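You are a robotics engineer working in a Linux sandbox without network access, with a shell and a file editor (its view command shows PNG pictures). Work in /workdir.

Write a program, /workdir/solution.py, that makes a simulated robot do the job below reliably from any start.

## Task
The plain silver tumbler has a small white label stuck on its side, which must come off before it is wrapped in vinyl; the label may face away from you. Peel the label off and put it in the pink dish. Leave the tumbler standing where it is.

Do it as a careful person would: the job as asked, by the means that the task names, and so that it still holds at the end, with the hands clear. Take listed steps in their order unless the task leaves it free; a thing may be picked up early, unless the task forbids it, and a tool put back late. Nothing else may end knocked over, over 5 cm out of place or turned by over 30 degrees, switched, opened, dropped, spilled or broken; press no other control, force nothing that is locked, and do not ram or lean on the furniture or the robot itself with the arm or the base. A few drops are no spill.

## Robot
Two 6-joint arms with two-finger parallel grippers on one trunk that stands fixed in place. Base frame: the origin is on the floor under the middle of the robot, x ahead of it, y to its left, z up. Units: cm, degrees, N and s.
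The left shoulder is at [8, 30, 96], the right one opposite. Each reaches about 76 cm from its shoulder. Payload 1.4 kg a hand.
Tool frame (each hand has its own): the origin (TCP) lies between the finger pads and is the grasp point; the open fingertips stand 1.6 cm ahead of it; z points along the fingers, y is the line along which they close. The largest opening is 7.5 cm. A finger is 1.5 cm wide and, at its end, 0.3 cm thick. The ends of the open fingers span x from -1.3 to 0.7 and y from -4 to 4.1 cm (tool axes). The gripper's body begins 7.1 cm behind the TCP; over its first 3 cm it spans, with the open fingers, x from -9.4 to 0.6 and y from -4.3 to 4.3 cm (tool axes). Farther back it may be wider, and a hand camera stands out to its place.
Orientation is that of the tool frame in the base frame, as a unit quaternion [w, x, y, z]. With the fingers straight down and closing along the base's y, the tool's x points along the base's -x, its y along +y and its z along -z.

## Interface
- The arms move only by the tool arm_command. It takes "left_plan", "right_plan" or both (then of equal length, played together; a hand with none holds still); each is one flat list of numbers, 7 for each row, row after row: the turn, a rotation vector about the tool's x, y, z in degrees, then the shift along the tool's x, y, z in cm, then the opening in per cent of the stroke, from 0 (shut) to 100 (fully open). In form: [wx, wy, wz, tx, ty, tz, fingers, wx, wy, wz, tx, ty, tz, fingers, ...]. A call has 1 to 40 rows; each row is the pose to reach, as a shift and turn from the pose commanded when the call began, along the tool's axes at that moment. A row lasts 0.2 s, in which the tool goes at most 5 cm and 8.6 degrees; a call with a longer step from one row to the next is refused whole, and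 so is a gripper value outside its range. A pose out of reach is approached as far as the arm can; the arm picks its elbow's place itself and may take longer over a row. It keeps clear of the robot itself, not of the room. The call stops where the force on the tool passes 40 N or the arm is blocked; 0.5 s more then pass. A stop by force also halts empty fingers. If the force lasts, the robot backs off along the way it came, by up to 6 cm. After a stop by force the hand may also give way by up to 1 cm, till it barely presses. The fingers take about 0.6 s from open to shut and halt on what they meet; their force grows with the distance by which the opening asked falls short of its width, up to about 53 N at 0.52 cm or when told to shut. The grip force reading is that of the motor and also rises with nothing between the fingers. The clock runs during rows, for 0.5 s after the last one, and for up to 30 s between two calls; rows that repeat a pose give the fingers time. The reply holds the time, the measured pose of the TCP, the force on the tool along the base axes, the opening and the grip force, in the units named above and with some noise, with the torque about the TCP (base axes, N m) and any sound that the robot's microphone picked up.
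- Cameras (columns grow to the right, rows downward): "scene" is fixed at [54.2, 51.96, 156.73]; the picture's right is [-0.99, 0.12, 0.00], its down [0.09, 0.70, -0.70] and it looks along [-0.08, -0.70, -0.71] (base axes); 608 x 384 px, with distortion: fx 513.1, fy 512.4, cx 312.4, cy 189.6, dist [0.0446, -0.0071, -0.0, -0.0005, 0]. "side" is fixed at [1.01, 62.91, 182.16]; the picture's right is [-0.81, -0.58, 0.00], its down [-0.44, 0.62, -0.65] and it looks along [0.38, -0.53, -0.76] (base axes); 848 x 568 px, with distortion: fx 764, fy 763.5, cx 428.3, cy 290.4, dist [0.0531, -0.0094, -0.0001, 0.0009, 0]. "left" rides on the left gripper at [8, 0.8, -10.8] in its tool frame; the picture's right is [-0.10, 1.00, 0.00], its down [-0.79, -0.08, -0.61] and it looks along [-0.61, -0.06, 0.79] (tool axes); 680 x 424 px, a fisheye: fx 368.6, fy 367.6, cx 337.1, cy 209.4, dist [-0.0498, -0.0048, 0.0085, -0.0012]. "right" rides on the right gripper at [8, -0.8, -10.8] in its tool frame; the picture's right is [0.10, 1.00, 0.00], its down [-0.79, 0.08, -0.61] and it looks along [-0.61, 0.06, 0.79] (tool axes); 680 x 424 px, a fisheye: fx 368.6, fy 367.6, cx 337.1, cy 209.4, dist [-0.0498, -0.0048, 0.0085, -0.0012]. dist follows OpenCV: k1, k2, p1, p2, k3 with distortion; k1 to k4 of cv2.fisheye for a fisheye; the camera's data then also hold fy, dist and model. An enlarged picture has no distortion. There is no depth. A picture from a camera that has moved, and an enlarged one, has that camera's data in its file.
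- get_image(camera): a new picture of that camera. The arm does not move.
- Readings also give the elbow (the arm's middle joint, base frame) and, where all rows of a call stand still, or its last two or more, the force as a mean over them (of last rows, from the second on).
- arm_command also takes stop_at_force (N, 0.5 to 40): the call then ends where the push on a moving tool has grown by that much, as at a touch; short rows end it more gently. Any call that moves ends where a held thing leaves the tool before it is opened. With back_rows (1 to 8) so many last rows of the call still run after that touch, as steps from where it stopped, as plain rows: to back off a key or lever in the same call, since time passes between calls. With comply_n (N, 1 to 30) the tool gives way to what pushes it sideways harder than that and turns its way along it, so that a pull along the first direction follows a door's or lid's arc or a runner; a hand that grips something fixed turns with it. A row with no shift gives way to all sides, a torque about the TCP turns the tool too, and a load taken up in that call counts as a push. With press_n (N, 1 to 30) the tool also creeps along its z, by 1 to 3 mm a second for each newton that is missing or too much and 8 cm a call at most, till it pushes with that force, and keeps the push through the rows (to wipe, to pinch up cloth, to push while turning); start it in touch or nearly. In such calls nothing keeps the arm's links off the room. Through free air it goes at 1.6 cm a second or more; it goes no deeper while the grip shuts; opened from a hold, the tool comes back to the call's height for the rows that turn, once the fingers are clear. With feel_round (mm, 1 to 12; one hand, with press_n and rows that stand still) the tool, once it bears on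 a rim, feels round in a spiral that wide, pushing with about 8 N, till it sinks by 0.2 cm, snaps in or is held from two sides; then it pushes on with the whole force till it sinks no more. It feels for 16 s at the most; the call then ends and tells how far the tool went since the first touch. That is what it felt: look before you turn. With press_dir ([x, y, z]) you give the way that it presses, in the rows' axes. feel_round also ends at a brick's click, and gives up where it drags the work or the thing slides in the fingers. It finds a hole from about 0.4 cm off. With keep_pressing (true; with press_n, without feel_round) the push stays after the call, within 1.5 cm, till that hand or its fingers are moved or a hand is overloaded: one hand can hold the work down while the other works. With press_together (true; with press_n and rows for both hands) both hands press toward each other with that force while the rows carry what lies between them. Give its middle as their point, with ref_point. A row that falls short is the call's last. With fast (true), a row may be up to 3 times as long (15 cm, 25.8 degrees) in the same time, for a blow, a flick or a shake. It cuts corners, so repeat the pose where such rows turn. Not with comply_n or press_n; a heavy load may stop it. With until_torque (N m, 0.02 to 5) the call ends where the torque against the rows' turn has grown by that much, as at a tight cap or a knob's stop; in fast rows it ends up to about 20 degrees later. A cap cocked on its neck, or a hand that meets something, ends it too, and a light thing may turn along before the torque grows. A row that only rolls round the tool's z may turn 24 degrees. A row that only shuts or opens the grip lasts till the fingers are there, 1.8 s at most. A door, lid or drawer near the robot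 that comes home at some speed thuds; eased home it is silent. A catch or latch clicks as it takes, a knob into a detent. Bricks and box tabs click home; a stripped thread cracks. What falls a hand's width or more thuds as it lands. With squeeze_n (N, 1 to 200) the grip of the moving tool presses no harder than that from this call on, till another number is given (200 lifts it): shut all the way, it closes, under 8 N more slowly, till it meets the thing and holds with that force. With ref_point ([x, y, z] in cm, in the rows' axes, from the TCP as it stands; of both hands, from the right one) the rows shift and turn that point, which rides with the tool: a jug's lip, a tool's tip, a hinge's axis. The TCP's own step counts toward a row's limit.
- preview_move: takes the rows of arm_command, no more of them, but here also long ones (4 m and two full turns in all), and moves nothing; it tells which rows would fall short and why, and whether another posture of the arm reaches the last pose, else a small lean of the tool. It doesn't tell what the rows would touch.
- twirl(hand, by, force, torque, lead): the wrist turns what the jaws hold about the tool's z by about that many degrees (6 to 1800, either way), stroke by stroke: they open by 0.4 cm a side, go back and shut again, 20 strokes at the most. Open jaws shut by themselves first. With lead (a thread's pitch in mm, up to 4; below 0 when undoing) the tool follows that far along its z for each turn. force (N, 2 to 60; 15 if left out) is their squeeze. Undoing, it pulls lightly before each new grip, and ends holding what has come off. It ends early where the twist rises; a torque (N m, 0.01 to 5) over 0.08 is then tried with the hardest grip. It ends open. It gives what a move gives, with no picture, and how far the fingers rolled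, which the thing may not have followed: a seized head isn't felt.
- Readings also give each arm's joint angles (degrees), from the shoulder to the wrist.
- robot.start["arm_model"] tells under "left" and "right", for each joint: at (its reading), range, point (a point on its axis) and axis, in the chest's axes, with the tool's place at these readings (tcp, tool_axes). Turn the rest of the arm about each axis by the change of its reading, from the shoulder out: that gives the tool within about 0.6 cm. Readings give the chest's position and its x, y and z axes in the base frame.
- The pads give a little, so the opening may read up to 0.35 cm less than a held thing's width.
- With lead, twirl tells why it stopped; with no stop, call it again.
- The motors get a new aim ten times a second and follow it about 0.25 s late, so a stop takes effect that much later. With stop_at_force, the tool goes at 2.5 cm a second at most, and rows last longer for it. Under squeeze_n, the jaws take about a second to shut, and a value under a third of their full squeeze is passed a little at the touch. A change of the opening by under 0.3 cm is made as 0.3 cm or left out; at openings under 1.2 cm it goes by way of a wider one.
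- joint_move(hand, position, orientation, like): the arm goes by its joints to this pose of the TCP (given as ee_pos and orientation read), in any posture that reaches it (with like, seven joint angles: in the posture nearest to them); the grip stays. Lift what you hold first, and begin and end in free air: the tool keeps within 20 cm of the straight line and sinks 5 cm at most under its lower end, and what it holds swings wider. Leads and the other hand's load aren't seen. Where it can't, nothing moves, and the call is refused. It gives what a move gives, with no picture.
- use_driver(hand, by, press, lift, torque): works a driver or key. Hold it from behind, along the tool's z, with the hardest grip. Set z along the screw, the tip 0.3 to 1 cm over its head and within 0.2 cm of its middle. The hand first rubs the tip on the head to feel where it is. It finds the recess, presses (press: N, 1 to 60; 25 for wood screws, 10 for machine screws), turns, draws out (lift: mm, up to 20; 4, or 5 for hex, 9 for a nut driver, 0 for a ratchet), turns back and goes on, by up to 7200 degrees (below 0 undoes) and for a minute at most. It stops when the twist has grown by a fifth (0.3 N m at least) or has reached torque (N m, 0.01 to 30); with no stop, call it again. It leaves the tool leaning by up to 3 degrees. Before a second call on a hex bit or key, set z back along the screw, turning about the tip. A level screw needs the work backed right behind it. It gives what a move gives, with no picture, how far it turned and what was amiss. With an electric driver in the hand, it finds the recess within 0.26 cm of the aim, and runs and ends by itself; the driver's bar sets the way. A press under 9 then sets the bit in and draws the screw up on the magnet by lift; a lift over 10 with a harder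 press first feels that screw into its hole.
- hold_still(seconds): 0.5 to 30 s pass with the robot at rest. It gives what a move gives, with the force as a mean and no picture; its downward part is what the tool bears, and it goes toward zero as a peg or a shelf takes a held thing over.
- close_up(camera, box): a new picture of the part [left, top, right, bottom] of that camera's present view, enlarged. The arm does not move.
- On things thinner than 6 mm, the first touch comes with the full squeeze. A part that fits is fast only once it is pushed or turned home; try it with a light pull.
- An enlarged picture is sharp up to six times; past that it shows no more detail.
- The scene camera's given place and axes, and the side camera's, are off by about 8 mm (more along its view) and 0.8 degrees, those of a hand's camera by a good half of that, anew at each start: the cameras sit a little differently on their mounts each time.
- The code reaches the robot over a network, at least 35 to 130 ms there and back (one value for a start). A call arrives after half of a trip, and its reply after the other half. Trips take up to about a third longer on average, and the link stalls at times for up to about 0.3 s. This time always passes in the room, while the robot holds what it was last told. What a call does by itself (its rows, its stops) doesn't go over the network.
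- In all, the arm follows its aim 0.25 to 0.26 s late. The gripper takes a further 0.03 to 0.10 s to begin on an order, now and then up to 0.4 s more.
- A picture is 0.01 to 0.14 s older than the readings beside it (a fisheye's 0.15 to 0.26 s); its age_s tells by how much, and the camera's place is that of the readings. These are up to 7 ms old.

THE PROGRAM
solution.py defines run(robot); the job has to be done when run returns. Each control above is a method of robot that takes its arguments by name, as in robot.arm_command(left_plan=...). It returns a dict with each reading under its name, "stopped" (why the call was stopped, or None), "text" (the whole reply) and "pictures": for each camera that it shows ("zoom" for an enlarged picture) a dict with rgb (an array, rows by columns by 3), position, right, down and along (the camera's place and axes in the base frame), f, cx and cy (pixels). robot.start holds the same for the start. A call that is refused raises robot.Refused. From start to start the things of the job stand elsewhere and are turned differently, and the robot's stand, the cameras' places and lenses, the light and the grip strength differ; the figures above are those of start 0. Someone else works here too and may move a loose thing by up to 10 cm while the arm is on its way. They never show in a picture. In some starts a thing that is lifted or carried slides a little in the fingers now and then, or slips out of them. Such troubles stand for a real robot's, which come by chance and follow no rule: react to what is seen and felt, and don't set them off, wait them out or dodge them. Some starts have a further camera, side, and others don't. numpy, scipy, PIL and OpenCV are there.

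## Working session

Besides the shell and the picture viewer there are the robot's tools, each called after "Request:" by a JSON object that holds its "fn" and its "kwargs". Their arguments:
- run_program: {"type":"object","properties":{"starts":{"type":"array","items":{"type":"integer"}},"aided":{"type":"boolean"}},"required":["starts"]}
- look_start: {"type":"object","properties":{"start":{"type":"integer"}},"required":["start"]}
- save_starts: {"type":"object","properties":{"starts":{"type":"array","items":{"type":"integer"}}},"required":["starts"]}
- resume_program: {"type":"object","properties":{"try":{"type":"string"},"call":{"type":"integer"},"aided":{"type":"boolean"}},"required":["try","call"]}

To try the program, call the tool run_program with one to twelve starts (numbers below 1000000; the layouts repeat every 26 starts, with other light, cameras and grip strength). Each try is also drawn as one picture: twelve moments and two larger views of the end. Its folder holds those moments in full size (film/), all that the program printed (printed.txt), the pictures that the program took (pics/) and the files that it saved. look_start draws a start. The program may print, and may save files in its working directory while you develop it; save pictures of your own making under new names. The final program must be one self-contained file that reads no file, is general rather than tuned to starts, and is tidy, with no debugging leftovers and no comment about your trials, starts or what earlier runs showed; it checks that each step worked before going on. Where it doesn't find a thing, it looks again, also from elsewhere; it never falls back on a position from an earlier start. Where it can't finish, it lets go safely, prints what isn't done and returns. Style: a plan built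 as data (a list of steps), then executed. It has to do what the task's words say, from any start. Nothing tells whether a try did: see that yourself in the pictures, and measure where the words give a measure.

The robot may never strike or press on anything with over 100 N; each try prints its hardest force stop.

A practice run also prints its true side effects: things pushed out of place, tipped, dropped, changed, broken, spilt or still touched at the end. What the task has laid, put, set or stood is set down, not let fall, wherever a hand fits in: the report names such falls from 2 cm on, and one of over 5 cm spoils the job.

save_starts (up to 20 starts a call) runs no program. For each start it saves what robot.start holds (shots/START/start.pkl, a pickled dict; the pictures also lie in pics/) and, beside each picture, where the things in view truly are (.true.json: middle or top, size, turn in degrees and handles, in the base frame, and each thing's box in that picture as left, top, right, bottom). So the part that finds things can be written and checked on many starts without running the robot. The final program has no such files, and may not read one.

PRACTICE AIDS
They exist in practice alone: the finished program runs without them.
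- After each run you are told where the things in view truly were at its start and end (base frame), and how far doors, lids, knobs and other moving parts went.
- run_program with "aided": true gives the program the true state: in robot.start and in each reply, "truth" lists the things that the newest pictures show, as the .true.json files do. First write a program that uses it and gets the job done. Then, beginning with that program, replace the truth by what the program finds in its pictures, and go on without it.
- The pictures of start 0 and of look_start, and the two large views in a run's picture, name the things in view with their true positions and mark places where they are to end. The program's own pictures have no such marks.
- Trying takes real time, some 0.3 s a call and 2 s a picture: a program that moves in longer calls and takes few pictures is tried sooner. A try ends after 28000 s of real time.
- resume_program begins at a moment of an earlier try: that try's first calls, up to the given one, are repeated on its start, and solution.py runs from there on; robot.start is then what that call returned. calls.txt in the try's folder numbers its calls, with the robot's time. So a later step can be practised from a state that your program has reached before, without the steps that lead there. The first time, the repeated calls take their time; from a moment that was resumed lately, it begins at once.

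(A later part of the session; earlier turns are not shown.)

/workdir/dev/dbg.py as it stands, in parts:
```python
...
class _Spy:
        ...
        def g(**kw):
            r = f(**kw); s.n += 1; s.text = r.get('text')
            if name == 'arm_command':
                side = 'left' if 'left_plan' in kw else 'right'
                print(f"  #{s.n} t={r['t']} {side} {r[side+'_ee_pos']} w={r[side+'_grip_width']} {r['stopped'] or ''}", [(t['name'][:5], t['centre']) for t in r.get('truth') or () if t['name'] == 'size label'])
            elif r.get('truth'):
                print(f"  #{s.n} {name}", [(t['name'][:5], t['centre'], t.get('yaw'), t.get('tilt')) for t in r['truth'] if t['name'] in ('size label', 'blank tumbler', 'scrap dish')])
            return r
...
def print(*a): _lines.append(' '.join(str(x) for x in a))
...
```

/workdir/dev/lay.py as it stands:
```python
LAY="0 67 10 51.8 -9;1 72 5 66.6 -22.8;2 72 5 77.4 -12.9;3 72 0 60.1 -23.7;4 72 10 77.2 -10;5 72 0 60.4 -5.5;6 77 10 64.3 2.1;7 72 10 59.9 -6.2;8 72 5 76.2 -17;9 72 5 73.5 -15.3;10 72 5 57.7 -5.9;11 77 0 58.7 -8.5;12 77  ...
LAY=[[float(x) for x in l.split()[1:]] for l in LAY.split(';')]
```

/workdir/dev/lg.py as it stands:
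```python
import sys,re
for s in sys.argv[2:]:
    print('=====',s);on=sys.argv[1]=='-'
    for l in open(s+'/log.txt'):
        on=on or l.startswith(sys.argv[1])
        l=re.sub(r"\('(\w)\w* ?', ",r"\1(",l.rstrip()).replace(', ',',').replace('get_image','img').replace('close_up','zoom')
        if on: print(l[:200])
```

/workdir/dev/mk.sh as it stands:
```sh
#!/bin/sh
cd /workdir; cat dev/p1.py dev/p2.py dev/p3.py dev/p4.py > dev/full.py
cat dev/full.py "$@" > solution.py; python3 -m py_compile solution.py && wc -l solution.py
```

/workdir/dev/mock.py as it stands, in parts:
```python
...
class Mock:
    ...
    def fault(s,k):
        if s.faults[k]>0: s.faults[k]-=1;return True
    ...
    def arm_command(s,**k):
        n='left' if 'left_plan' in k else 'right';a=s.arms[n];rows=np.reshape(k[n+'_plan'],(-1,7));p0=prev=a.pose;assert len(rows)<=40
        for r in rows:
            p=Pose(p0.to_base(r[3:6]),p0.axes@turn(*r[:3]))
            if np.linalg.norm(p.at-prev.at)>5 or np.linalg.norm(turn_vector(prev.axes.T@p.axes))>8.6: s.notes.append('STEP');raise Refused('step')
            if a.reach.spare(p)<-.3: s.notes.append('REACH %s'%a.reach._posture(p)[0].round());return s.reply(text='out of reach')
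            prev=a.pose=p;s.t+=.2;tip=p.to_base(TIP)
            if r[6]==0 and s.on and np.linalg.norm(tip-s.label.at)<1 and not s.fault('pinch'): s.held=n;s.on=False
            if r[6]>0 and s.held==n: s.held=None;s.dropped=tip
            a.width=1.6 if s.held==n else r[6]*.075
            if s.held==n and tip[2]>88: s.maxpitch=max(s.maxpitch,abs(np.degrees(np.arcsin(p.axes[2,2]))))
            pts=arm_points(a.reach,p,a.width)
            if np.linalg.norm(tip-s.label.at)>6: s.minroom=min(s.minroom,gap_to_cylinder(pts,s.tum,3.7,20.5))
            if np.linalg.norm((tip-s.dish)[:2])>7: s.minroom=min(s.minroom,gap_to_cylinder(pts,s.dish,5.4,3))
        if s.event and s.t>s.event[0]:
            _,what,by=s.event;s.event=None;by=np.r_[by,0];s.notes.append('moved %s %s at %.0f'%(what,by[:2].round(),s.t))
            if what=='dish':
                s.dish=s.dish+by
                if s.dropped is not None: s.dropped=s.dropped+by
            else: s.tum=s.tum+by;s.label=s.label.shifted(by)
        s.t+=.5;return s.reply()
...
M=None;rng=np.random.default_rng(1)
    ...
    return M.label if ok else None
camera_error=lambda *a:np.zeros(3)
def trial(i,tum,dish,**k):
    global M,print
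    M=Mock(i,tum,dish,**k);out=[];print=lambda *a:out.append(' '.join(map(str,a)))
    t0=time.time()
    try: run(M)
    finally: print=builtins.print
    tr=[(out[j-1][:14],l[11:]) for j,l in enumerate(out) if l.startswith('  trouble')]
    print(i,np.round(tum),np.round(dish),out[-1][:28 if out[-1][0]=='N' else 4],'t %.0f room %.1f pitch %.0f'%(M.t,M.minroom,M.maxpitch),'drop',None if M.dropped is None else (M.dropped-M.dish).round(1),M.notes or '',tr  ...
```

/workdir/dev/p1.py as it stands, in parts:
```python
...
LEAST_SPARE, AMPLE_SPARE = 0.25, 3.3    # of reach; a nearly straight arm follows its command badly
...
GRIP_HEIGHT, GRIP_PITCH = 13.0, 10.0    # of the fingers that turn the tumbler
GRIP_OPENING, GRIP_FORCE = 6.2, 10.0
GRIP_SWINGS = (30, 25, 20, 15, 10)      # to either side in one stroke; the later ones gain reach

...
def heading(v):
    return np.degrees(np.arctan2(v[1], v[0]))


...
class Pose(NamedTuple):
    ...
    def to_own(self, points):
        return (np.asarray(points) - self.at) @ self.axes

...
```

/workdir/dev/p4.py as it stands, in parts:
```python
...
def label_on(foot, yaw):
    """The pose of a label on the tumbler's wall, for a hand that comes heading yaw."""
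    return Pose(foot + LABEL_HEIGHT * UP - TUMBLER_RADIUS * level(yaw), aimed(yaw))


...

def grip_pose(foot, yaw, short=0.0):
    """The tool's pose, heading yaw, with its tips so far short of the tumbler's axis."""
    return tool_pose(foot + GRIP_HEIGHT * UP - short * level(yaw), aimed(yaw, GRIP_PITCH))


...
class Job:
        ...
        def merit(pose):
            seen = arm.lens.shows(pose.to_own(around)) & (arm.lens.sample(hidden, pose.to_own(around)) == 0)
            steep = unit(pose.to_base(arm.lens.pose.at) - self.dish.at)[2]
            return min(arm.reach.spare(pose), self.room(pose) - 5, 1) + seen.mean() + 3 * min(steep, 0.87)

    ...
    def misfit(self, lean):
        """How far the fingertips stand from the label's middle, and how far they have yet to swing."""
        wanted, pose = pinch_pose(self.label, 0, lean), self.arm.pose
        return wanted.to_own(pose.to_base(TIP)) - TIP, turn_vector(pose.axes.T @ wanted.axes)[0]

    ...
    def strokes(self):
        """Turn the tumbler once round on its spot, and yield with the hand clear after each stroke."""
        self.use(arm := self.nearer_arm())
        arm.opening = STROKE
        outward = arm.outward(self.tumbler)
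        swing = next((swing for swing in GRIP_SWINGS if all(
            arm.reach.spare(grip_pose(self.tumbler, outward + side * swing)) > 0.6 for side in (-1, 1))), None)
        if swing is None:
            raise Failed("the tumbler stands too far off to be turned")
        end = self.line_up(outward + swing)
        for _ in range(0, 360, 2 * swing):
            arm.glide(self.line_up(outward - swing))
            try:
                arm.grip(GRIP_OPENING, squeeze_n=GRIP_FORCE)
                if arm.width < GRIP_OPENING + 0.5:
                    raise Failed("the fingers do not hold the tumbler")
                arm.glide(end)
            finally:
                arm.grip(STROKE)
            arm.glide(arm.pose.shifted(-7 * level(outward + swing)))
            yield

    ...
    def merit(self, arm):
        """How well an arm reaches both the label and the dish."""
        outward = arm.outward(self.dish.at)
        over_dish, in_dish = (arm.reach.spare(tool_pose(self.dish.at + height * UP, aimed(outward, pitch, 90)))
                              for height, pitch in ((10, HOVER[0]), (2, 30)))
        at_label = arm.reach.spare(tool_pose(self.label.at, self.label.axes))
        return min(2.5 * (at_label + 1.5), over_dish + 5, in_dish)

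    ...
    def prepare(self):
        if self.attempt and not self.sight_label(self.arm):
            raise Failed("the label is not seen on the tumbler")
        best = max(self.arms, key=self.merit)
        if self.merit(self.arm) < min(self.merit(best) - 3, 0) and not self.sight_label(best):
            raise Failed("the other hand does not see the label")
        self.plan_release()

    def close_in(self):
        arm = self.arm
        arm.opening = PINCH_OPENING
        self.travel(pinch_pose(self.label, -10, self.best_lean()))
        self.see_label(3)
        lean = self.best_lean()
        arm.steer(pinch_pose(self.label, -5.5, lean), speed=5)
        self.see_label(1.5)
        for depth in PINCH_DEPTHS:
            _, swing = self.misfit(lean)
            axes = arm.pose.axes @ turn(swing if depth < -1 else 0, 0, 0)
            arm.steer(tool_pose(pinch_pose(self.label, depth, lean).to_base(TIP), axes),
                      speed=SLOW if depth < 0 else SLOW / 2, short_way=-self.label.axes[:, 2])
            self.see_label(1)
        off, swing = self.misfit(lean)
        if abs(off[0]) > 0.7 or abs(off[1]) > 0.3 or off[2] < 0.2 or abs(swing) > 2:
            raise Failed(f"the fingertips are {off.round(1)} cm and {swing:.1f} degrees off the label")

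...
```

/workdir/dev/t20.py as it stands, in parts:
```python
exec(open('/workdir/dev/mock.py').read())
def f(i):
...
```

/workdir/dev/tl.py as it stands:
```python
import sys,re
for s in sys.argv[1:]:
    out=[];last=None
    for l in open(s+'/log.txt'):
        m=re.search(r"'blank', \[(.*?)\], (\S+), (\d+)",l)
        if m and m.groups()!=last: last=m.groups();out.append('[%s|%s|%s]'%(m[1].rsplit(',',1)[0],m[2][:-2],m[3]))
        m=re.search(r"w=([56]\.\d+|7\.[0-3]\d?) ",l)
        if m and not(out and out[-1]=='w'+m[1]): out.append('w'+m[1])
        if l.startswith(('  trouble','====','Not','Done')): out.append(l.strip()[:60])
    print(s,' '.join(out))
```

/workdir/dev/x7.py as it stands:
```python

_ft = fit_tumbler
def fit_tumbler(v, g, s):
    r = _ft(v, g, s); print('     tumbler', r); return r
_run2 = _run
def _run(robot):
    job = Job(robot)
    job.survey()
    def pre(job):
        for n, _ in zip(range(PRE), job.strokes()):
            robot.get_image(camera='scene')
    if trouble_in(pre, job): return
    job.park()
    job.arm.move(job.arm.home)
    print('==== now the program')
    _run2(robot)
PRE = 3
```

```bash
cd /workdir && python3 dev/tl.py runs/048_start*; python3 dev/lg.py - runs/048_start3 runs/048_start14 | grep -v 'camera error' | sed -E 's/s\(\[[0-9.]+,-[0-9.]+,81.5\][^)]*\),//' | cut -c1-130 | grep -vE '^  #[1-9] '
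```

```text
runs/048_start14 [77.0, 5.0|-180|0] w6.1 trouble: the fingers do not hold the tumbler
runs/048_start18 [72.0, 5.0|-180|0] w7.29 [72.4, 5.3|-122|0] w7.29 [72.5, 5.3|-62|0] w7.29 [72.5, 5.6|-3|0] ==== now the program w7.29 [72.9, 5.7|57|0] w7.29 [72.7, 6.1|117|0] w7.33 [62.3, 3.7|171|0] [62.2, 3.8|171|0] [62.2, 3.8|171|0] trouble: no clear way for the arm [53.3, 24.4|-148|0] w7.33 w7.25 trouble: the hand does not see the tumbler Not done: find the label, turning the tumbler if it faces aw
runs/048_start3 [72.0, 0.0|-180|0] w7.31 w7.29 [66.7, 0.2|-118|30] [65.5, 2.8|-115|90] trouble: the hand does not see the tumbler
runs/048_start45 [72.0, 10.0|-180|0] w7.24 w7.22 [72.3, 10.5|-123|0] w7.2 [72.3, 10.7|-63|0] w7.18 [72.4, 10.9|-4|0] ==== now the program w7.18 [72.8, 11.4|55|0] w7.2 [72.7, 11.8|115|0] w7.2 [72.5, 11.7|175|0] [72.6, 11.7|175|1] [72.5, 11.8|174|0] Done: the label lies in the pink dish and the tumbler stands
runs/048_start6 [77.0, 10.0|-180|0] w7.18 [77.3, 10.4|-125|0] w7.15 [77.5, 10.4|-66|0] w7.15 w7.12 trouble: DIVERGED [ 0.49 -0.55  4.08] [ 0.45 -4.66 -3.77] ro [77.9, 10.4|-9|0] ==== now the program w6.21 trouble: stopped in row 4 (left hand): the held thing left t [78.3, 9.8|-15|0] w6.89 w6.86 [79.2, 9.5|35|0] w6.32 trouble: the fingers do not hold the tumbler Not done: find the label, turning the tumbler if it faces aw
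===== runs/048_start3
     tumbler [73.36 -0.2  80.  ]
     glide miss [ 0.01  0.03 -0.13] [0.15 0.14 0.21]
  #10 img [s([68.3,0.0,95.0],-90.0,90),b([72.0,0.0,90.2],-180.0,0)]
     tumbler [73.38  0.48 80.  ]
  #11 t=17.9 left [66.78,-0.19,93.13] w=7.5  [s([68.3,0.0,95.0])]
     glide miss [-0.08 -0.   -0.25] [-0.02  0.23  0.2 ]
  #12 t=22.6 left [65.32,11.34,93.4] w=7.5  [s([68.3,0.0,95.0])]
  #13 img [s([68.3,0.0,95.0],-90.0,90),b([72.0,0.0,90.2],-180.0,0)]
     tumbler [72.3  0.3 80. ]
  #14 t=26.8 left [67.81,6.48,93.24] w=7.5  [s([68.3,0.0,95.0])]
     glide miss [-0.06  0.06 -0.14] [ 0.04  0.05 -0.3 ]
  #15 img [s([68.3,0.0,95.0],-90.0,90),b([72.0,0.0,90.2],-180.0,0)]
     tumbler [72.43  0.07 80.  ]
  #16 t=29.2 left [68.53,5.41,93.33] w=7.5  [s([68.3,0.0,95.0])]
     glide miss [-0.06  0.02 -0.04] [ 0.29 -0.06 -0.32]
  #17 t=32.2 left [71.53,1.51,93.29] w=7.5  [s([68.3,0.0,95.0])]
     glide miss [ 0.02  0.17 -0.09] [-0.   -0.03 -0.27]
  #18 t=34.2 left [71.56,1.53,93.31] w=7.31  [s([68.3,0.0,95.0])]
  #19 t=37.9 left [71.84,0.73,93.15] w=7.29  [s([70.4,-2.6,95.0])]
     glide miss [ 0.    0.42 -0.23] [-0.32  0.11  0.9 ]
  #20 t=39.7 left [71.84,0.73,93.15] w=7.29  [s([70.4,-2.6,95.0])]
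  #21 t=43.8 left [65.03,0.17,93.07] w=7.5  [s([62.8,-3.1,93.7])]
     glide miss [ 0.15  0.16 -0.07] [-0.31 -0.23 -0.2 ]
  #22 img [s([62.6,-3.1,93.6],-36.0,106),b([66.7,0.2,90.5],-118.0,30)]
  #23 t=48.6 left [64.32,11.0,93.85] w=7.5  [s([60.2,2.6,80.9])]
  #24 img [s([60.2,2.6,80.9],-115.0,138),b([65.5,2.8,83.7],-115.0,90)]
     tumbler None
  trouble: the hand does not see the tumbler
===== runs/048_start14
     tumbler [77.81  4.94 80.  ]
     glide miss [-0.05  0.04 -0.1 ] [0.21 0.08 0.19]
  #10 img [s([73.3,5.0,95.0],-90.0,90),b([77.0,5.0,90.2],-180.0,0)]
     tumbler [77.82  5.19 80.  ]
  #11 t=17.6 left [71.26,4.01,93.3] w=7.5  [s([73.3,5.0,95.0])]
     glide miss [-0.1  -0.02 -0.08] [0.11 0.16 0.27]
  #12 t=22.3 left [68.95,15.24,93.59] w=7.5  [s([73.3,5.0,95.0])]
  #13 img [s([73.3,5.0,95.0],-90.0,90),b([77.0,5.0,90.2],-180.0,0)]
     tumbler [78.01  4.65 80.  ]
  #14 t=26.6 left [72.97,10.46,93.29] w=7.5  [s([73.3,5.0,95.0])]
     glide miss [-0.16  0.04 -0.09] [ 0.05  0.06 -0.28]
  #15 img [s([73.3,5.0,95.0],-90.0,90),b([77.0,5.0,90.2],-180.0,0)]
     tumbler [77.81  4.29 80.  ]
  #16 t=28.9 left [73.5,9.42,93.31] w=7.5  [s([73.3,5.0,95.0])]
     glide miss [-0.07  0.12 -0.06] [ 0.11 -0.05 -0.13]
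  #17 t=31.9 left [75.57,6.43,93.57] w=7.5  [s([73.3,5.0,95.0])]
     glide miss [-1.2   0.97  0.22] [-1.06 -1.02  0.75]
  #18 t=34.3 left [75.47,6.41,93.0] w=6.1  [s([73.6,4.6,95.0])]
  #19 t=36.3 left [75.28,6.08,93.01] w=7.5  [s([73.6,4.6,95.0])]
  trouble: the fingers do not hold the tumbler
```

```bash
cd /workdir && python3 - <<'E'
def sub(f,a,b):
    s=open(f).read();assert s.count(a)==1,(f,a,s.count(a));open(f,'w').write(s.replace(a,b))
sub('dev/p1.py','''GRIP_OPENING, GRIP_FORCE = 6.2, 10.0
GRIP_SWINGS = (30, 25, 20, 15, 10) ''','''GRIP_OPENING, GRIP_FORCE = 6.2, 45.0    # the pads have to give: a shorter way to open would be left out
GRIP_SWINGS = (30, 25, 20, 15, 10) ''')
sub('dev/p4.py','short=0.0','short=0.3')
sub('dev/p4.py',"outward + side * swing)) > 0.6 for","outward + side * swing)) > AMPLE_SPARE for")
E
sh dev/mk.sh dev/dbg.py dev/x7.py
```

```text
1325 solution.py
```

Request:
{"fn": "run_program", "kwargs": {"starts": [6,3,18,17], "aided": true}}

```text
start 6: the program ran to its end; ended at 385 s after 234 calls; force stops 0; side effects: none; picture: runs/049_start6/film.png
truly, at the start (base frame, cm): size label middle [73.3, 10.0, 95.0], turned -90.0 degrees; scrap dish middle [64.3, 2.1, 81.5], turned -26.0 degrees; vinyl wad middle [63.3, 2.6, 81.0], turned -26.0 degrees; vinyl wad middle [65.6, 1.5, 81.1], turned -26.0 degrees; blank tumbler middle [77.0, 10.0, 90.2], turned -180.0 degrees
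truly, at the end (base frame, cm): size label middle [64.1, 1.5, 80.8], turned -25.0 degrees; scrap dish middle [64.3, 2.1, 81.5], turned -25.0 degrees; vinyl wad middle [63.3, 2.6, 81.0], turned -25.0 degrees; vinyl wad middle [65.7, 1.5, 81.1], turned -25.0 degrees; blank tumbler middle [77.8, 11.1, 90.2], turned 125.0 degrees
truly, parts that move: weeding pen button slides from 0 (shut) to 5 (open) mm: -0 at the start, -0 to -0 on the way, -0 at the end

start 3: the program ran to its end; ended at 306 s after 167 calls; force stops 0; side effects: size label was let fall 4 cm into its place; picture: runs/049_start3/film.png
truly, at the start (base frame, cm): size label middle [68.3, 0.0, 95.0], turned -90.0 degrees; scrap dish middle [60.1, -23.7, 81.5], turned -160.0 degrees; vinyl wad middle [58.7, -24.2, 81.1], turned -160.0 degrees; vinyl wad middle [61.2, -23.4, 81.0], turned -160.0 degrees; resin ball middle [80.2, 37.9, 82.3], turned -90.0 degrees; blank tumbler middle [72.0, 0.0, 90.2], turned -180.0 degrees
truly, at the end (base frame, cm): size label middle [58.4, -22.5, 80.4], turned 117.0 degrees; scrap dish middle [60.1, -23.7, 81.5], turned -160.0 degrees; vinyl wad middle [58.7, -24.3, 81.1], turned -160.0 degrees; vinyl wad middle [61.2, -23.4, 81.0], turned -160.0 degrees; resin ball middle [80.2, 37.9, 82.3], turned -90.0 degrees
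truly, parts that move: weeding pen button slides from 0 (shut) to 5 (open) mm: -0 at the start, -0 to -0 on the way, -0 at the end

start 18: the program ran to its end; ended at 317 s after 168 calls; force stops 0; side effects: none; picture: runs/049_start18/film.png
truly, at the start (base frame, cm): size label middle [68.3, 5.0, 95.0], turned -90.0 degrees; scrap dish middle [71.8, -10.5, 81.5], turned -165.0 degrees; vinyl wad middle [70.4, -10.9, 81.1], turned -165.0 degrees; vinyl wad middle [72.9, -10.3, 81.0], turned -165.0 degrees; blank tumbler middle [72.0, 5.0, 90.2], turned -180.0 degrees; resin ball middle [80.2, 42.9, 82.3], turned -90.0 degrees; vinyl squeegee middle [79.0, -45.1, 80.5], turned -82.0 degrees
truly, at the end (base frame, cm): size label middle [72.5, -8.8, 81.1], turned -171.0 degrees; scrap dish middle [71.8, -10.5, 81.5], turned -165.0 degrees; vinyl wad middle [70.4, -10.9, 81.1], turned -165.0 degrees; vinyl wad middle [72.9, -10.3, 81.0], turned -165.0 degrees; blank tumbler middle [73.0, 5.1, 90.2], turned 169.0 degrees
truly, parts that move: weeding pen button slides from 0 (shut) to 5 (open) mm: -0 at the start, -0 to -0 on the way, -0 at the end

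start 17: the program ran to its end; ended at 323 s after 174 calls; force stops 0; side effects: none; picture: runs/049_start17/film.png
truly, at the start (base frame, cm): size label middle [63.3, 5.0, 95.0], turned -90.0 degrees; scrap dish middle [56.1, -10.8, 81.5], turned -122.0 degrees; vinyl wad middle [55.3, -12.1, 81.1], turned -122.0 degrees; vinyl wad middle [56.7, -9.9, 81.0], turned -122.0 degrees; blank tumbler middle [67.0, 5.0, 90.2], turned -180.0 degrees; resin ball middle [75.2, 42.9, 82.3], turned -90.0 degrees; vinyl squeegee middle [74.0, -45.1, 80.5], turned -82.0 degrees; tumbler cradle middle [79.5, -32.0, 82.1], turned -90.0 degrees; vinyl overhang middle [79.2, 15.1, 83.6], its own corners [[78.7, 15.2, 80.0], [78.7, 15.2, 80.0], [79.6, 14.9, 80.0], [79.6, 14.9, 80.0]], 39% lying open; eye bolt middle [80.0, 43.4, 80.8], turned 100.0 degrees
truly, at the end (base frame, cm): size label middle [55.0, -9.3, 80.4], turned -29.0 degrees; scrap dish middle [56.1, -10.8, 81.5], turned -122.0 degrees; vinyl wad middle [55.3, -12.0, 81.1], turned -122.0 degrees; vinyl wad middle [56.7, -9.9, 81.0], turned -122.0 degrees; blank tumbler middle [66.7, 4.6, 90.2], turned 112.0 degrees; vinyl squeegee middle [74.0, -45.1, 80.5], turned -82.0 degrees; tumbler cradle middle [79.5, -32.0, 82.1], turned -90.0 degrees; resin ball middle [75.2, 42.9, 82.3], turned -90.0 degrees
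truly, parts that move: weeding pen button slides from 0 (shut) to 5 (open) mm: -0 at the start, -0 to -0 on the way, -0 at the end
  trouble: the fingertips are [ 0.1 -0.1  0.2] cm and -0.5 degrees off the label
  trouble: the fingertips are [-0.1  0.1  0.2] cm and -0.1 degrees off the label
```

```bash
cd /workdir && python3 dev/tl.py runs/049_start*; python3 dev/lg.py 'carry it' runs/049_start3 | sed -E 's/,s\(\[[0-9.]+,-[0-9.]+,81.5\][^)]*\)//; s/,b\([^)]*\)//' | cut -c1-170; python3 dev/lg.py 'set the fingertips' runs/049_start17 | grep -E 'label-tip|trouble|lean|miss' | cut -c1-150
```

```text
runs/049_start17 [67.0, 5.0|-180|0] w7.22 [66.7, 4.7|-122|0] w7.18 [66.8, 4.7|-64|0] w7.18 w7.14 [66.8, 4.7|-5|0] ==== now the program w7.14 [66.6, 4.6|53|0] w7.14 [66.7, 4.6|113|0] [66.8, 4.5|113|1] trouble: the fingertips are [ 0.1 -0.1  0.2] cm and -0.5 deg [66.7, 4.6|113|0] [66.8, 4.4|113|1] trouble: the fingertips are [-0.1  0.1  0.2] cm and -0.1 deg [66.7, 4.6|113|0] [66.8, 4.4|113|1] [66.7, 4.6|112|0] Done: the label lies in the pink dish and the tumbler stands
runs/049_start18 [72.0, 5.0|-180|0] w7.25 w7.22 [72.6, 5.3|-122|0] w7.25 w7.18 [72.5, 5.0|-66|0] w7.29 w7.25 [72.6, 5.4|-7|0] ==== now the program w7.29 w7.25 [73.0, 5.2|52|0] w7.33 w7.29 [72.7, 5.2|111|0] w7.37 w7.33 [72.9, 5.1|169|0] [73.0, 5.1|168|1] [73.0, 5.1|169|0] Done: the label lies in the pink dish and the tumbler stands
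runs/049_start3 [72.0, 0.0|-180|0] w7.16 [72.4, 0.0|-133|0] w7.31 [72.4, 0.3|-85|0] w7.22 w7.2 [72.3, 0.3|-36|0] ==== now the program w7.16 w7.14 [72.7, 0.8|24|0] w7.16 [72.8, 0.5|78|0] w7.2 [72.6, 0.4|137|0] [72.8, 0.3|137|1] [72.6, 0.4|137|0] Done: the label lies in the pink dish and the tumbler stands
runs/049_start6 [77.0, 10.0|-180|0] w7.23 [77.2, 10.2|-140|0] w7.12 [77.3, 10.5|-100|0] w7.28 w7.25 [77.5, 10.6|-58|0] ==== now the program w7.25 [77.9, 11.0|-27|0] w7.28 [77.9, 11.0|3|0] w7.31 [77.6, 11.2|33|0] w7.28 [77.6, 11.0|63|0] w7.23 [77.8, 11.1|94|0] w7.25 [77.7, 11.2|125|0] [77.8, 11.1|125|0] [77.8, 11.1|125|0] Done: the label lies in the pink dish and the tumbler stands
===== runs/049_start3
carry it to the dish
  #148 t=278.8 left [55.58,-17.54,91.79] w=1.55  [s([55.8,-18.6,92.3])]
  #149 img [s([55.8,-18.6,92.3],-135.0,91)]
     dish [ 61.1  -23.86  79.2 ] tilt [ 2.97 -1.7 ] tip [-4.25  5.64 12.43] pitch -1 low 6.37 plan [-2.1  2.1] [-1.4  1.4] [-60.  24.  90.] spare 9.2
set it down in the dish
  #150 t=282.1 left [57.42,-19.89,86.92] w=1.55  [s([57.7,-21.0,87.4])]
     glide miss [ 0.05  0.08 -0.15] [ 0.08  0.01 -0.5 ]
  #151 img [s([57.7,-21.0,87.4],119.0,86)]
     tip [-2.43  3.26  7.43] moved [-0.13 -0.22  0.08]
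  #152 t=284.5 left [57.76,-20.87,84.39] w=1.55  [s([58.0,-22.0,84.7])]
     glide miss [-0.06  0.07 -0.16] [-0.04  0.21 -0.22]
  #153 t=286.1 left [58.0,-21.29,84.55] w=1.55  [s([58.2,-22.4,84.6])]
     glide miss [-0.07 -0.09 -0.36] [-0.05 -0.33  0.12]
  #154 img [s([58.2,-22.4,84.6],118.0,76)]
     tip [-1.89  1.84  4.69] moved [-0.06 -0.09  0.16]
  #155 t=287.9 left [58.24,-21.46,84.4] w=1.55  [s([58.5,-22.6,84.3])]
     glide miss [-0.02  0.1  -0.48] [ 0.41  0.13 -0.23]
  #156 img [s([58.5,-22.6,84.3],119.0,70)]
     tip [-1.64  1.63  4.4 ] moved [-0.03  0.08 -0.02]
  #157 t=289.7 left [58.63,-21.86,85.41] w=1.55  [s([58.9,-22.9,85.3])]
     glide miss [ 0.14 -0.1   0.42] [-0.37  0.16  0.08]
  #158 img [s([58.9,-22.9,85.3],119.0,66)]
     tip [-1.1   1.14  5.41] moved [-0.14  0.18 -0.12]
  #159 t=291.5 left [58.48,-21.49,84.6] w=1.55  [s([58.6,-22.7,84.4])]
     glide miss [0.11 0.07 0.11] [-0.07  0.    0.02]
  #160 t=293.5 left [58.48,-21.5,84.61] w=2.16  [s([58.4,-22.5,80.4])]
  #161 t=296.1 left [58.5,-21.44,88.27] w=2.16  [s([58.4,-22.5,80.4])]
     glide miss [ 0.02  0.06 -0.35] [ 0.48 -0.04 -0.2 ]
see that it lies in the dish
  #162 t=298.4 left [56.96,-20.15,94.54] w=2.16  [s([58.4,-22.5,80.4])]
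  #163 img [s([58.4,-22.5,80.4],117.0,0)]
     dish [ 60.87 -23.73  79.13] tilt [ 0.94 -0.53] tip [-2.73  2.92 14.56] pitch 31 low 4.07 plan [-2.1  2.1] [-1.4  1.4] [-60.  24.  90.] spare 1.3
  #164 zoom [s([58.4,-22.5,80.4],117.0,0)]
     white 3.77
take the hand away
  #165 t=305.5 left [39.97,29.9,100.38] w=2.16  [s([58.4,-22.5,80.4])]
see that the tumbler stands
  #166 img [s([58.4,-22.5,80.4],117.0,0)]
  #167 img [s([58.4,-22.5,80.4],117.0,0)]
Done: the label lies in the pink dish and the tumbler stands where it was.
     lean (4,0) left spare 7.83
     label-tip [-0.11  0.24 10.21] rot [ 0.13 -2.35  0.28] at [65.31  7.8  95.23] spare 5.7
     lean (4,0) left spare 7.62
     label-tip [-0.46  0.    5.43] rot [-0.13 -3.96  0.49] at [65.29  7.77 95.32] spare 7.4
     label-tip [-0.33 -0.04  3.82] rot [ 0.33 -4.41  0.25] at [65.3   7.75 95.34] spare 8.0
     label-tip [-0.18 -0.24  2.43] rot [ 0.17 -4.17  0.17] at [65.28  7.71 95.36] spare 8.4
     label-tip [0.04 0.   0.83] rot [-0.3  -4.18  0.22] at [65.29  7.7  95.39] spare 8.0
     label-tip [-0.08  0.07 -0.19] rot [-0.53 -3.25  0.01] at [65.42  7.49 95.52] spare 7.4
  trouble: the fingertips are [ 0.1 -0.1  0.2] cm and -0.5 degrees off the label
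     label-tip [-7.62  0.23 19.06] rot [ -0.46 -34.74   0.5 ] at [65.58  8.15 95.11] spare 1.8
     lean (4,0) left spare 7.65
     label-tip [-1.72 -0.81 10.16] rot [ 0.72 -3.61  0.74] at [65.26  7.76 95.31] spare 5.6
     lean (4,0) left spare 7.67
     label-tip [0.09 0.49 5.75] rot [-0.44 -3.73 -0.58] at [65.29  7.7  95.35] spare 7.2
     label-tip [ 0.41 -0.02  3.82] rot [-0.48 -3.46 -1.54] at [65.3   7.71 95.35] spare 7.9
     label-tip [-0.39  0.11  2.35] rot [ 0.05 -3.77 -0.78] at [65.27  7.73 95.36] spare 8.6
     label-tip [ 0.25 -0.23  0.84] rot [ 0.18 -3.48 -1.74] at [65.28  7.69 95.37] spare 8.2
     label-tip [ 0.05 -0.09 -0.2 ] rot [-0.18 -2.26 -1.89] at [65.4   7.46 95.48] spare 7.8
  trouble: the fingertips are [-0.1  0.1  0.2] cm and -0.1 degrees off the label
     label-tip [-8.36  0.54 18.82] rot [ -0.71 -35.4    1.32] at [65.58  8.14 95.12] spare 2.0
     lean (4,0) left spare 7.71
     label-tip [-1.79 -0.87 10.28] rot [ 0.87 -3.47  0.79] at [65.23  7.73 95.32] spare 5.6
     lean (4,0) left spare 7.78
     label-tip [0.31 0.62 5.63] rot [-0.85 -3.38 -0.87] at [65.26  7.7  95.37] spare 7.2
     label-tip [ 0.12 -0.1   3.83] rot [-0.14 -3.53 -0.87] at [65.27  7.72 95.34] spare 8.1
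     label-tip [-0.1   0.01  2.29] rot [-0.07 -3.62 -1.05] at [65.29  7.69 95.37] spare 8.6
     label-tip [-0.   -0.01  0.95] rot [-0.11 -3.33 -1.49] at [65.26  7.69 95.39] spare 8.3
     label-tip [ 0.08 -0.09 -0.21] rot [-0.16 -2.08 -2.22] at [65.48  7.49 95.51] spare 7.6
     glide miss [-0.07  0.04 -0.36] [-0.35  0.12 -0.17]
     glide miss [-0.03  0.01 -0.22] [-0.03  0.01 -0.06]
     glide miss [-0.07  0.19 -0.35] [-0.44  0.07  0.08]
     glide miss [-0.03  0.1  -0.18] [-0.18 -0.01  0.16]
     glide miss [-0.12 -0.04 -0.15] [0.01 0.19 0.05]
     glide miss [-0.09  0.07 -0.33] [-0.32 -0.11 -0.17]
     glide miss [-0.21 -0.   -0.23] [-0.18  0.22  0.1 ]
```

```bash
cd /workdir && python3 - <<'E'
import glob,re,numpy as np
r=[]
for f in sorted(glob.glob('runs/04[3-9]_*/log.txt')):
    L=open(f).read().split('\n')
    for i,l in enumerate(L):
        if l.startswith('pinch the label'):
            ls=[x for x in L[:i] if 'label-tip' in x][-2:]
            v=[[float(y) for y in re.findall(r'-?\d+\.\d*',x)] for x in ls]
            r.append((f[5:-8],-v[1][2],np.linalg.norm(np.subtract(v[1][6:8],v[0][6:8]))))
r.sort(key=lambda x:x[1]);print(' '.join('%s:%.2f/%.2f'%(a.replace('_start','.'),b,c) for a,b,c in r))
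E
grep -h "fingertips are" runs/04*/log.txt runs/03*/log.txt | cut -c1-100 | head
```

```text
049.17:0.21/0.30 045.1062:0.23/0.34 047.22:0.25/0.15 044.1040:0.26/0.25 044.1043:0.26/0.21 044.1049:0.26/0.19 045.1052:0.26/0.16 049.3:0.26/0.38 044.1041:0.27/0.16 045.1054:0.27/0.04 049.6:0.27/0.23 043.66:0.29/0.09 044.1050:0.29/0.20 043.41:0.30/0.21 043.56:0.30/0.16 044.1046:0.30/0.31 044.1048:0.30/0.25 045.1059:0.30/0.24 047.0:0.30/0.24 043.60:0.31/0.14 044.1044:0.31/0.09 049.18:0.31/0.29 044.1045:0.33/0.30 045.1056:0.33/0.24 045.1058:0.33/0.22 048.45:0.34/0.16 043.37:0.35/0.17 045.1057:0.37/0.26 045.1060:0.37/0.12 043.46:0.38/0.16 044.1042:0.39/0.14 045.1051:0.39/0.09 045.1055:0.39/0.28 044.1047:0.40/0.07 045.1061:0.40/0.03 045.1053:0.42/0.21
  trouble: the fingertips are [ 0.1 -0.1  0.2] cm and -0.5 degrees off the label
  trouble: the fingertips are [-0.1  0.1  0.2] cm and -0.1 degrees off the label
  trouble: the fingertips are [-0.  -0.4  0.1] cm and 0.2 degrees off the label
  trouble: the fingertips are [ 0.  -0.3  0.1] cm and 0.2 degrees off the label
```

```bash
cd /workdir && python3 - <<'E'
def sub(f,a,b):
    s=open(f).read();assert s.count(a)==1,(f,a,s.count(a));open(f,'w').write(s.replace(a,b))
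sub('dev/p1.py','''# the pads have to give: a shorter way to open would be left out''','''# from a lighter grip the way to open is too short to be made''')
sub('dev/p4.py',"min(self.merit(best) - 3, 0)","min(self.merit(best) - 3, AMPLE_SPARE)")
sub('dev/p4.py',"""            _, swing = self.misfit(lean)
""","""            before, (_, swing) = self.label, self.misfit(lean)
""")
sub('dev/p4.py',"""        if abs(off[0]) > 0.7 or abs(off[1]) > 0.3 or off[2] < 0.2 or abs(swing) > 2:
""","""        yielded = max(before.to_own(self.label.at)[2], 0)       # the tumbler rocks back under the touch
        if abs(off[0]) > 0.7 or abs(off[1]) > 0.3 or off[2] + yielded < 0.2 or abs(swing) > 2:
""")
sub('dev/mock.py',"camera_error=lambda","""fit_tumbler=lambda v,g,span:None if np.linalg.norm((M.tum-g)[:2])>span+.5 or M.fault('tumbler') else np.r_[M.tum[:2],g[2]]
camera_error=lambda""")
sub('dev/mock.py',"""            a.width=1.6 if s.held==n else r[6]*.075
""","""            a.width=1.6 if s.held==n else r[6]*.075
            if 70<r[6]<95 and np.linalg.norm((tip-s.tum)[:2])<1.5 and not s.fault('grip'):
                a.width=7.2;d=heading(p.axes[:,2])-heading(last.axes[:,2]);s.label=label_on(s.tum,heading(s.label.axes[:,2])+d);s.turned+=d
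            last=p
""")
sub('dev/mock.py',"p0=prev=a.pose;","p0=prev=last=a.pose;")
sub('dev/mock.py',"s.t=0;","s.t=0;s.turned=0;")
sub('dev/mock.py',"if np.linalg.norm(tip-s.label.at)>6: s.minroom","if np.linalg.norm(tip-s.label.at)>6 and np.linalg.norm((tip-s.tum)[:2])>7: s.minroom")
sub('dev/mock.py',"'drop',None","'turned %.0f'%M.turned if M.turned else '','drop',None")
E
cat > dev/t31.py <<'E'
exec(open('/workdir/dev/mock.py').read())
from multiprocessing import Pool
def f(i):
    global rng;rng=np.random.default_rng(i);L=LAY[i%26];trial(i%26,L[:2],L[2:],yaw=float([180,60,-100,130,-60][i%5]))
Pool(4).map(f,range(26))
E
sh dev/mk.sh; cat dev/t20.py; OMP_NUM_THREADS=1 timeout 250 python3 dev/t18.py | sort -n | cut -c1-150; OMP_NUM_THREADS=1 timeout 300 python3 dev/t31.py | sort -n | cut -c1-220
```

```text
1234 solution.py
exec(open('/workdir/dev/mock.py').read())
def f(i):
    global rng;rng=np.random.default_rng(i);L=np.array(LAY[i%26])
    F=[['dish']*1,['dish']*3,['fit']*1,['fit']*2,['label']*2,['label']*9,['pinch']*2,['pinch']*99,['shows']*2,['shows']*9][i%10]
    builtins.print(F[0],len(F),end=' ');trial(i%26,L[:2],L[2:],faults=F)
list(map(f,range(30)))
0 [67. 10.] [52. -9.] Done t 71 room 6.3 pitch 4  drop [-1.4  0.5  2.8]  
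1 [72.  5.] [ 67. -23.] Done t 64 room 6.3 pitch 4  drop [-0.1 -1.4  3.4]  
2 [72.  5.] [ 77. -13.] Done t 65 room 4.1 pitch 4  drop [ 0.  -0.3  4.2]  
3 [72.  0.] [ 60. -24.] Done t 65 room 4.9 pitch 4  drop [-1.2 -0.7  2.7]  
4 [72. 10.] [ 77. -10.] Done t 71 room 3.8 pitch 5  drop [-1.1 -1.2  3.7]  
5 [72.  0.] [60. -6.] Done t 70 room 2.7 pitch 4  drop [1.3 1.2 3.2]  
6 [77. 10.] [64.  2.] Done t 64 room 2.9 pitch 4  drop [-0.4 -1.6  2. ]  
7 [72. 10.] [60. -6.] Done t 65 room 6.3 pitch 4  drop [-1.2  0.   2.9]  
8 [72.  5.] [ 76. -17.] Done t 64 room 4.8 pitch 4  drop [-0.8  1.   3.9]  
9 [72.  5.] [ 74. -15.] Done t 71 room 4.1 pitch 4  drop [0.3 1.2 3.9]  
10 [72.  5.] [58. -6.] Done t 74 room 3.2 pitch 4  drop [1.1 1.4 2. ]  
11 [77.  0.] [59. -8.] Done t 71 room 2.9 pitch 4  drop [-0.8  0.5  3.1]  
12 [77.  5.] [ 61. -19.] Done t 65 room 6.2 pitch 5  drop [-1.1 -0.2  2.9]  
13 [77.  5.] [ 69. -19.] Done t 70 room 6.2 pitch 5  drop [-0.7  1.6  3.1]  
14 [77.  5.] [ 80. -12.] Done t 74 room 4.7 pitch 5  drop [-2.   0.1  5.3]  
15 [72. 10.] [65. -8.] Done t 65 room 4.8 pitch 5  drop [-0.6 -1.7  3.1]  
16 [72.  5.] [65. -8.] Done t 66 room 5.9 pitch 4  drop [-0.4 -1.6  2.8]  
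17 [67.  5.] [ 56. -11.] Done t 72 room 3.1 pitch 4  drop [0.7 1.2 3. ]  
18 [72.  5.] [ 72. -10.] Done t 71 room 4.4 pitch 4  drop [ 0.1 -0.5  3.9]  
19 [72. 10.] [54.  1.] Done t 67 room 1.9 pitch 6  drop [-1.5 -0.6  2.7] ['seen 0.9'] 
20 [67.  5.] [ 69. -12.] Done t 64 room 4.5 pitch 4  drop [-0.5 -0.2  1.8]  
21 [72.  5.] [ 65. -19.] Done t 70 room 4.9 pitch 4  drop [-1.3 -0.7  2.9]  
22 [72.  0.] [ 63. -14.] Done t 70 room 5.5 pitch 4  drop [-1.3 -0.9  3. ]  
23 [77.  5.] [ 71. -24.] Done t 70 room 6.2 pitch 5  drop [0.8 2.4 3. ]  
24 [67. 10.] [63. -2.] Done t 71 room 2.6 pitch 4  drop [-0.1  1.2  3.5]  
25 [67.  5.] [ 50. -13.] Done t 67 room 6.3 pitch 4  drop [-1.5 -0.9  2.9]  
0 [67. 10.] [52. -9.] Done t 147 room 3.3 pitch 5 turned 120 drop [-1.3  0.5  2.8]  
1 [72.  5.] [ 67. -23.] Done t 200 room 3.4 pitch 4 turned 241 drop [-2.1  2.2  4.2]  
2 [72.  5.] [ 77. -13.] Not done: choose the hand an t 91 room 3.4 pitch 0 turned 60 drop None  [('choose the han', 'the dish is out of reach'), ('choose the han', 'the dish is out of reach')]
3 [72.  0.] [ 60. -24.] Done t 226 room 4.1 pitch 4 turned 251 drop [-1.4 -0.9  2.9]  
4 [72. 10.] [ 77. -10.] Done t 125 room 3.7 pitch 5 turned 60 drop [-1.3 -0.4  5. ]  
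5 [72.  0.] [60. -6.] Done t 204 room 1.1 pitch 4 turned 201 drop [-1.4 -0.2  2.9]  
6 [77. 10.] [64.  2.] Done t 288 room 1.5 pitch 7 turned 241 drop [-0.7 -1.7  3. ]  
7 [72. 10.] [60. -6.] Done t 104 room 3.4 pitch 4 turned 60 drop [-1.1 -0.1  3.1]  
8 [72.  5.] [ 76. -17.] Not done: choose the hand an t 149 room 3.4 pitch 0 turned 181 drop None  [('choose the han', 'the dish is out of reach'), ('choose the han', 'the dish is out of reach')]
9 [72.  5.] [ 74. -15.] Done t 122 room 3.7 pitch 4 turned 60 drop [-0.1  1.8  3.8]  
10 [72.  5.] [58. -6.] Done t 143 room 2.0 pitch 4 turned 120 drop [0.9 1.4 2.9]  
11 [77.  0.] [59. -8.] Not done: find the label, tu t 50 room 9.0 pitch 0  drop None  [('find the label', 'the tumbler stands too far off to be turned'), ('find the label', 'the tumbler stands too far off to be turned')]
12 [77.  5.] [ 61. -19.] Not done: find the label, tu t 49 room 9.0 pitch 0  drop None  [('find the label', 'the tumbler stands too far off to be turned'), ('find the label', 'the tumbler stands too far off to be turned'
13 [77.  5.] [ 69. -19.] Not done: find the label, tu t 49 room 9.0 pitch 0  drop None  [('find the label', 'the tumbler stands too far off to be turned'), ('find the label', 'the tumbler stands too far off to be turned'
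14 [77.  5.] [ 80. -12.] Not done: find the label, tu t 52 room 9.0 pitch 0  drop None  [('find the label', 'the tumbler stands too far off to be turned'), ('find the label', 'the tumbler stands too far off to be turned'
15 [72. 10.] [65. -8.] Done t 144 room 3.3 pitch 4 turned 120 drop [-0.6  0.1  4. ]  
16 [72.  5.] [65. -8.] Done t 199 room 3.4 pitch 4 turned 241 drop [ 0.1 -0.3  4.4]  
17 [67.  5.] [ 56. -11.] Done t 110 room 2.8 pitch 4 turned 60 drop [0.9 1.3 3.1]  
18 [72.  5.] [ 72. -10.] Done t 200 room 3.8 pitch 4 turned 201 drop [-2.9  1.1  3.2]  
19 [72. 10.] [54.  1.] Done t 114 room 1.0 pitch 4 turned 60 drop [1.5 1.2 2.8]  
20 [67.  5.] [ 69. -12.] Done t 154 room 3.3 pitch 5 turned 120 drop [-2.9 -0.1  5.5]  
21 [72.  5.] [ 65. -19.] Done t 198 room 3.4 pitch 4 turned 241 drop [-1.9  1.4  3.9]  
22 [72.  0.] [ 63. -14.] Done t 143 room 4.1 pitch 4 turned 100 drop [-0.1 -0.2  2.8]  
23 [77.  5.] [ 71. -24.] Not done: choose the hand an t 323 room 4.2 pitch 0 turned 181 drop None  [('find the label', 'the tumbler stands too far off to be turned'), ('choose the han', 'the dish is out of reach'), ('cho
24 [67. 10.] [63. -2.] Done t 81 room 2.7 pitch 6  drop [-0.   1.2  3.5]  
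25 [67.  5.] [ 50. -13.] Done t 138 room 3.3 pitch 4 turned 120 drop [-0.3 -1.3  3. ]  
```

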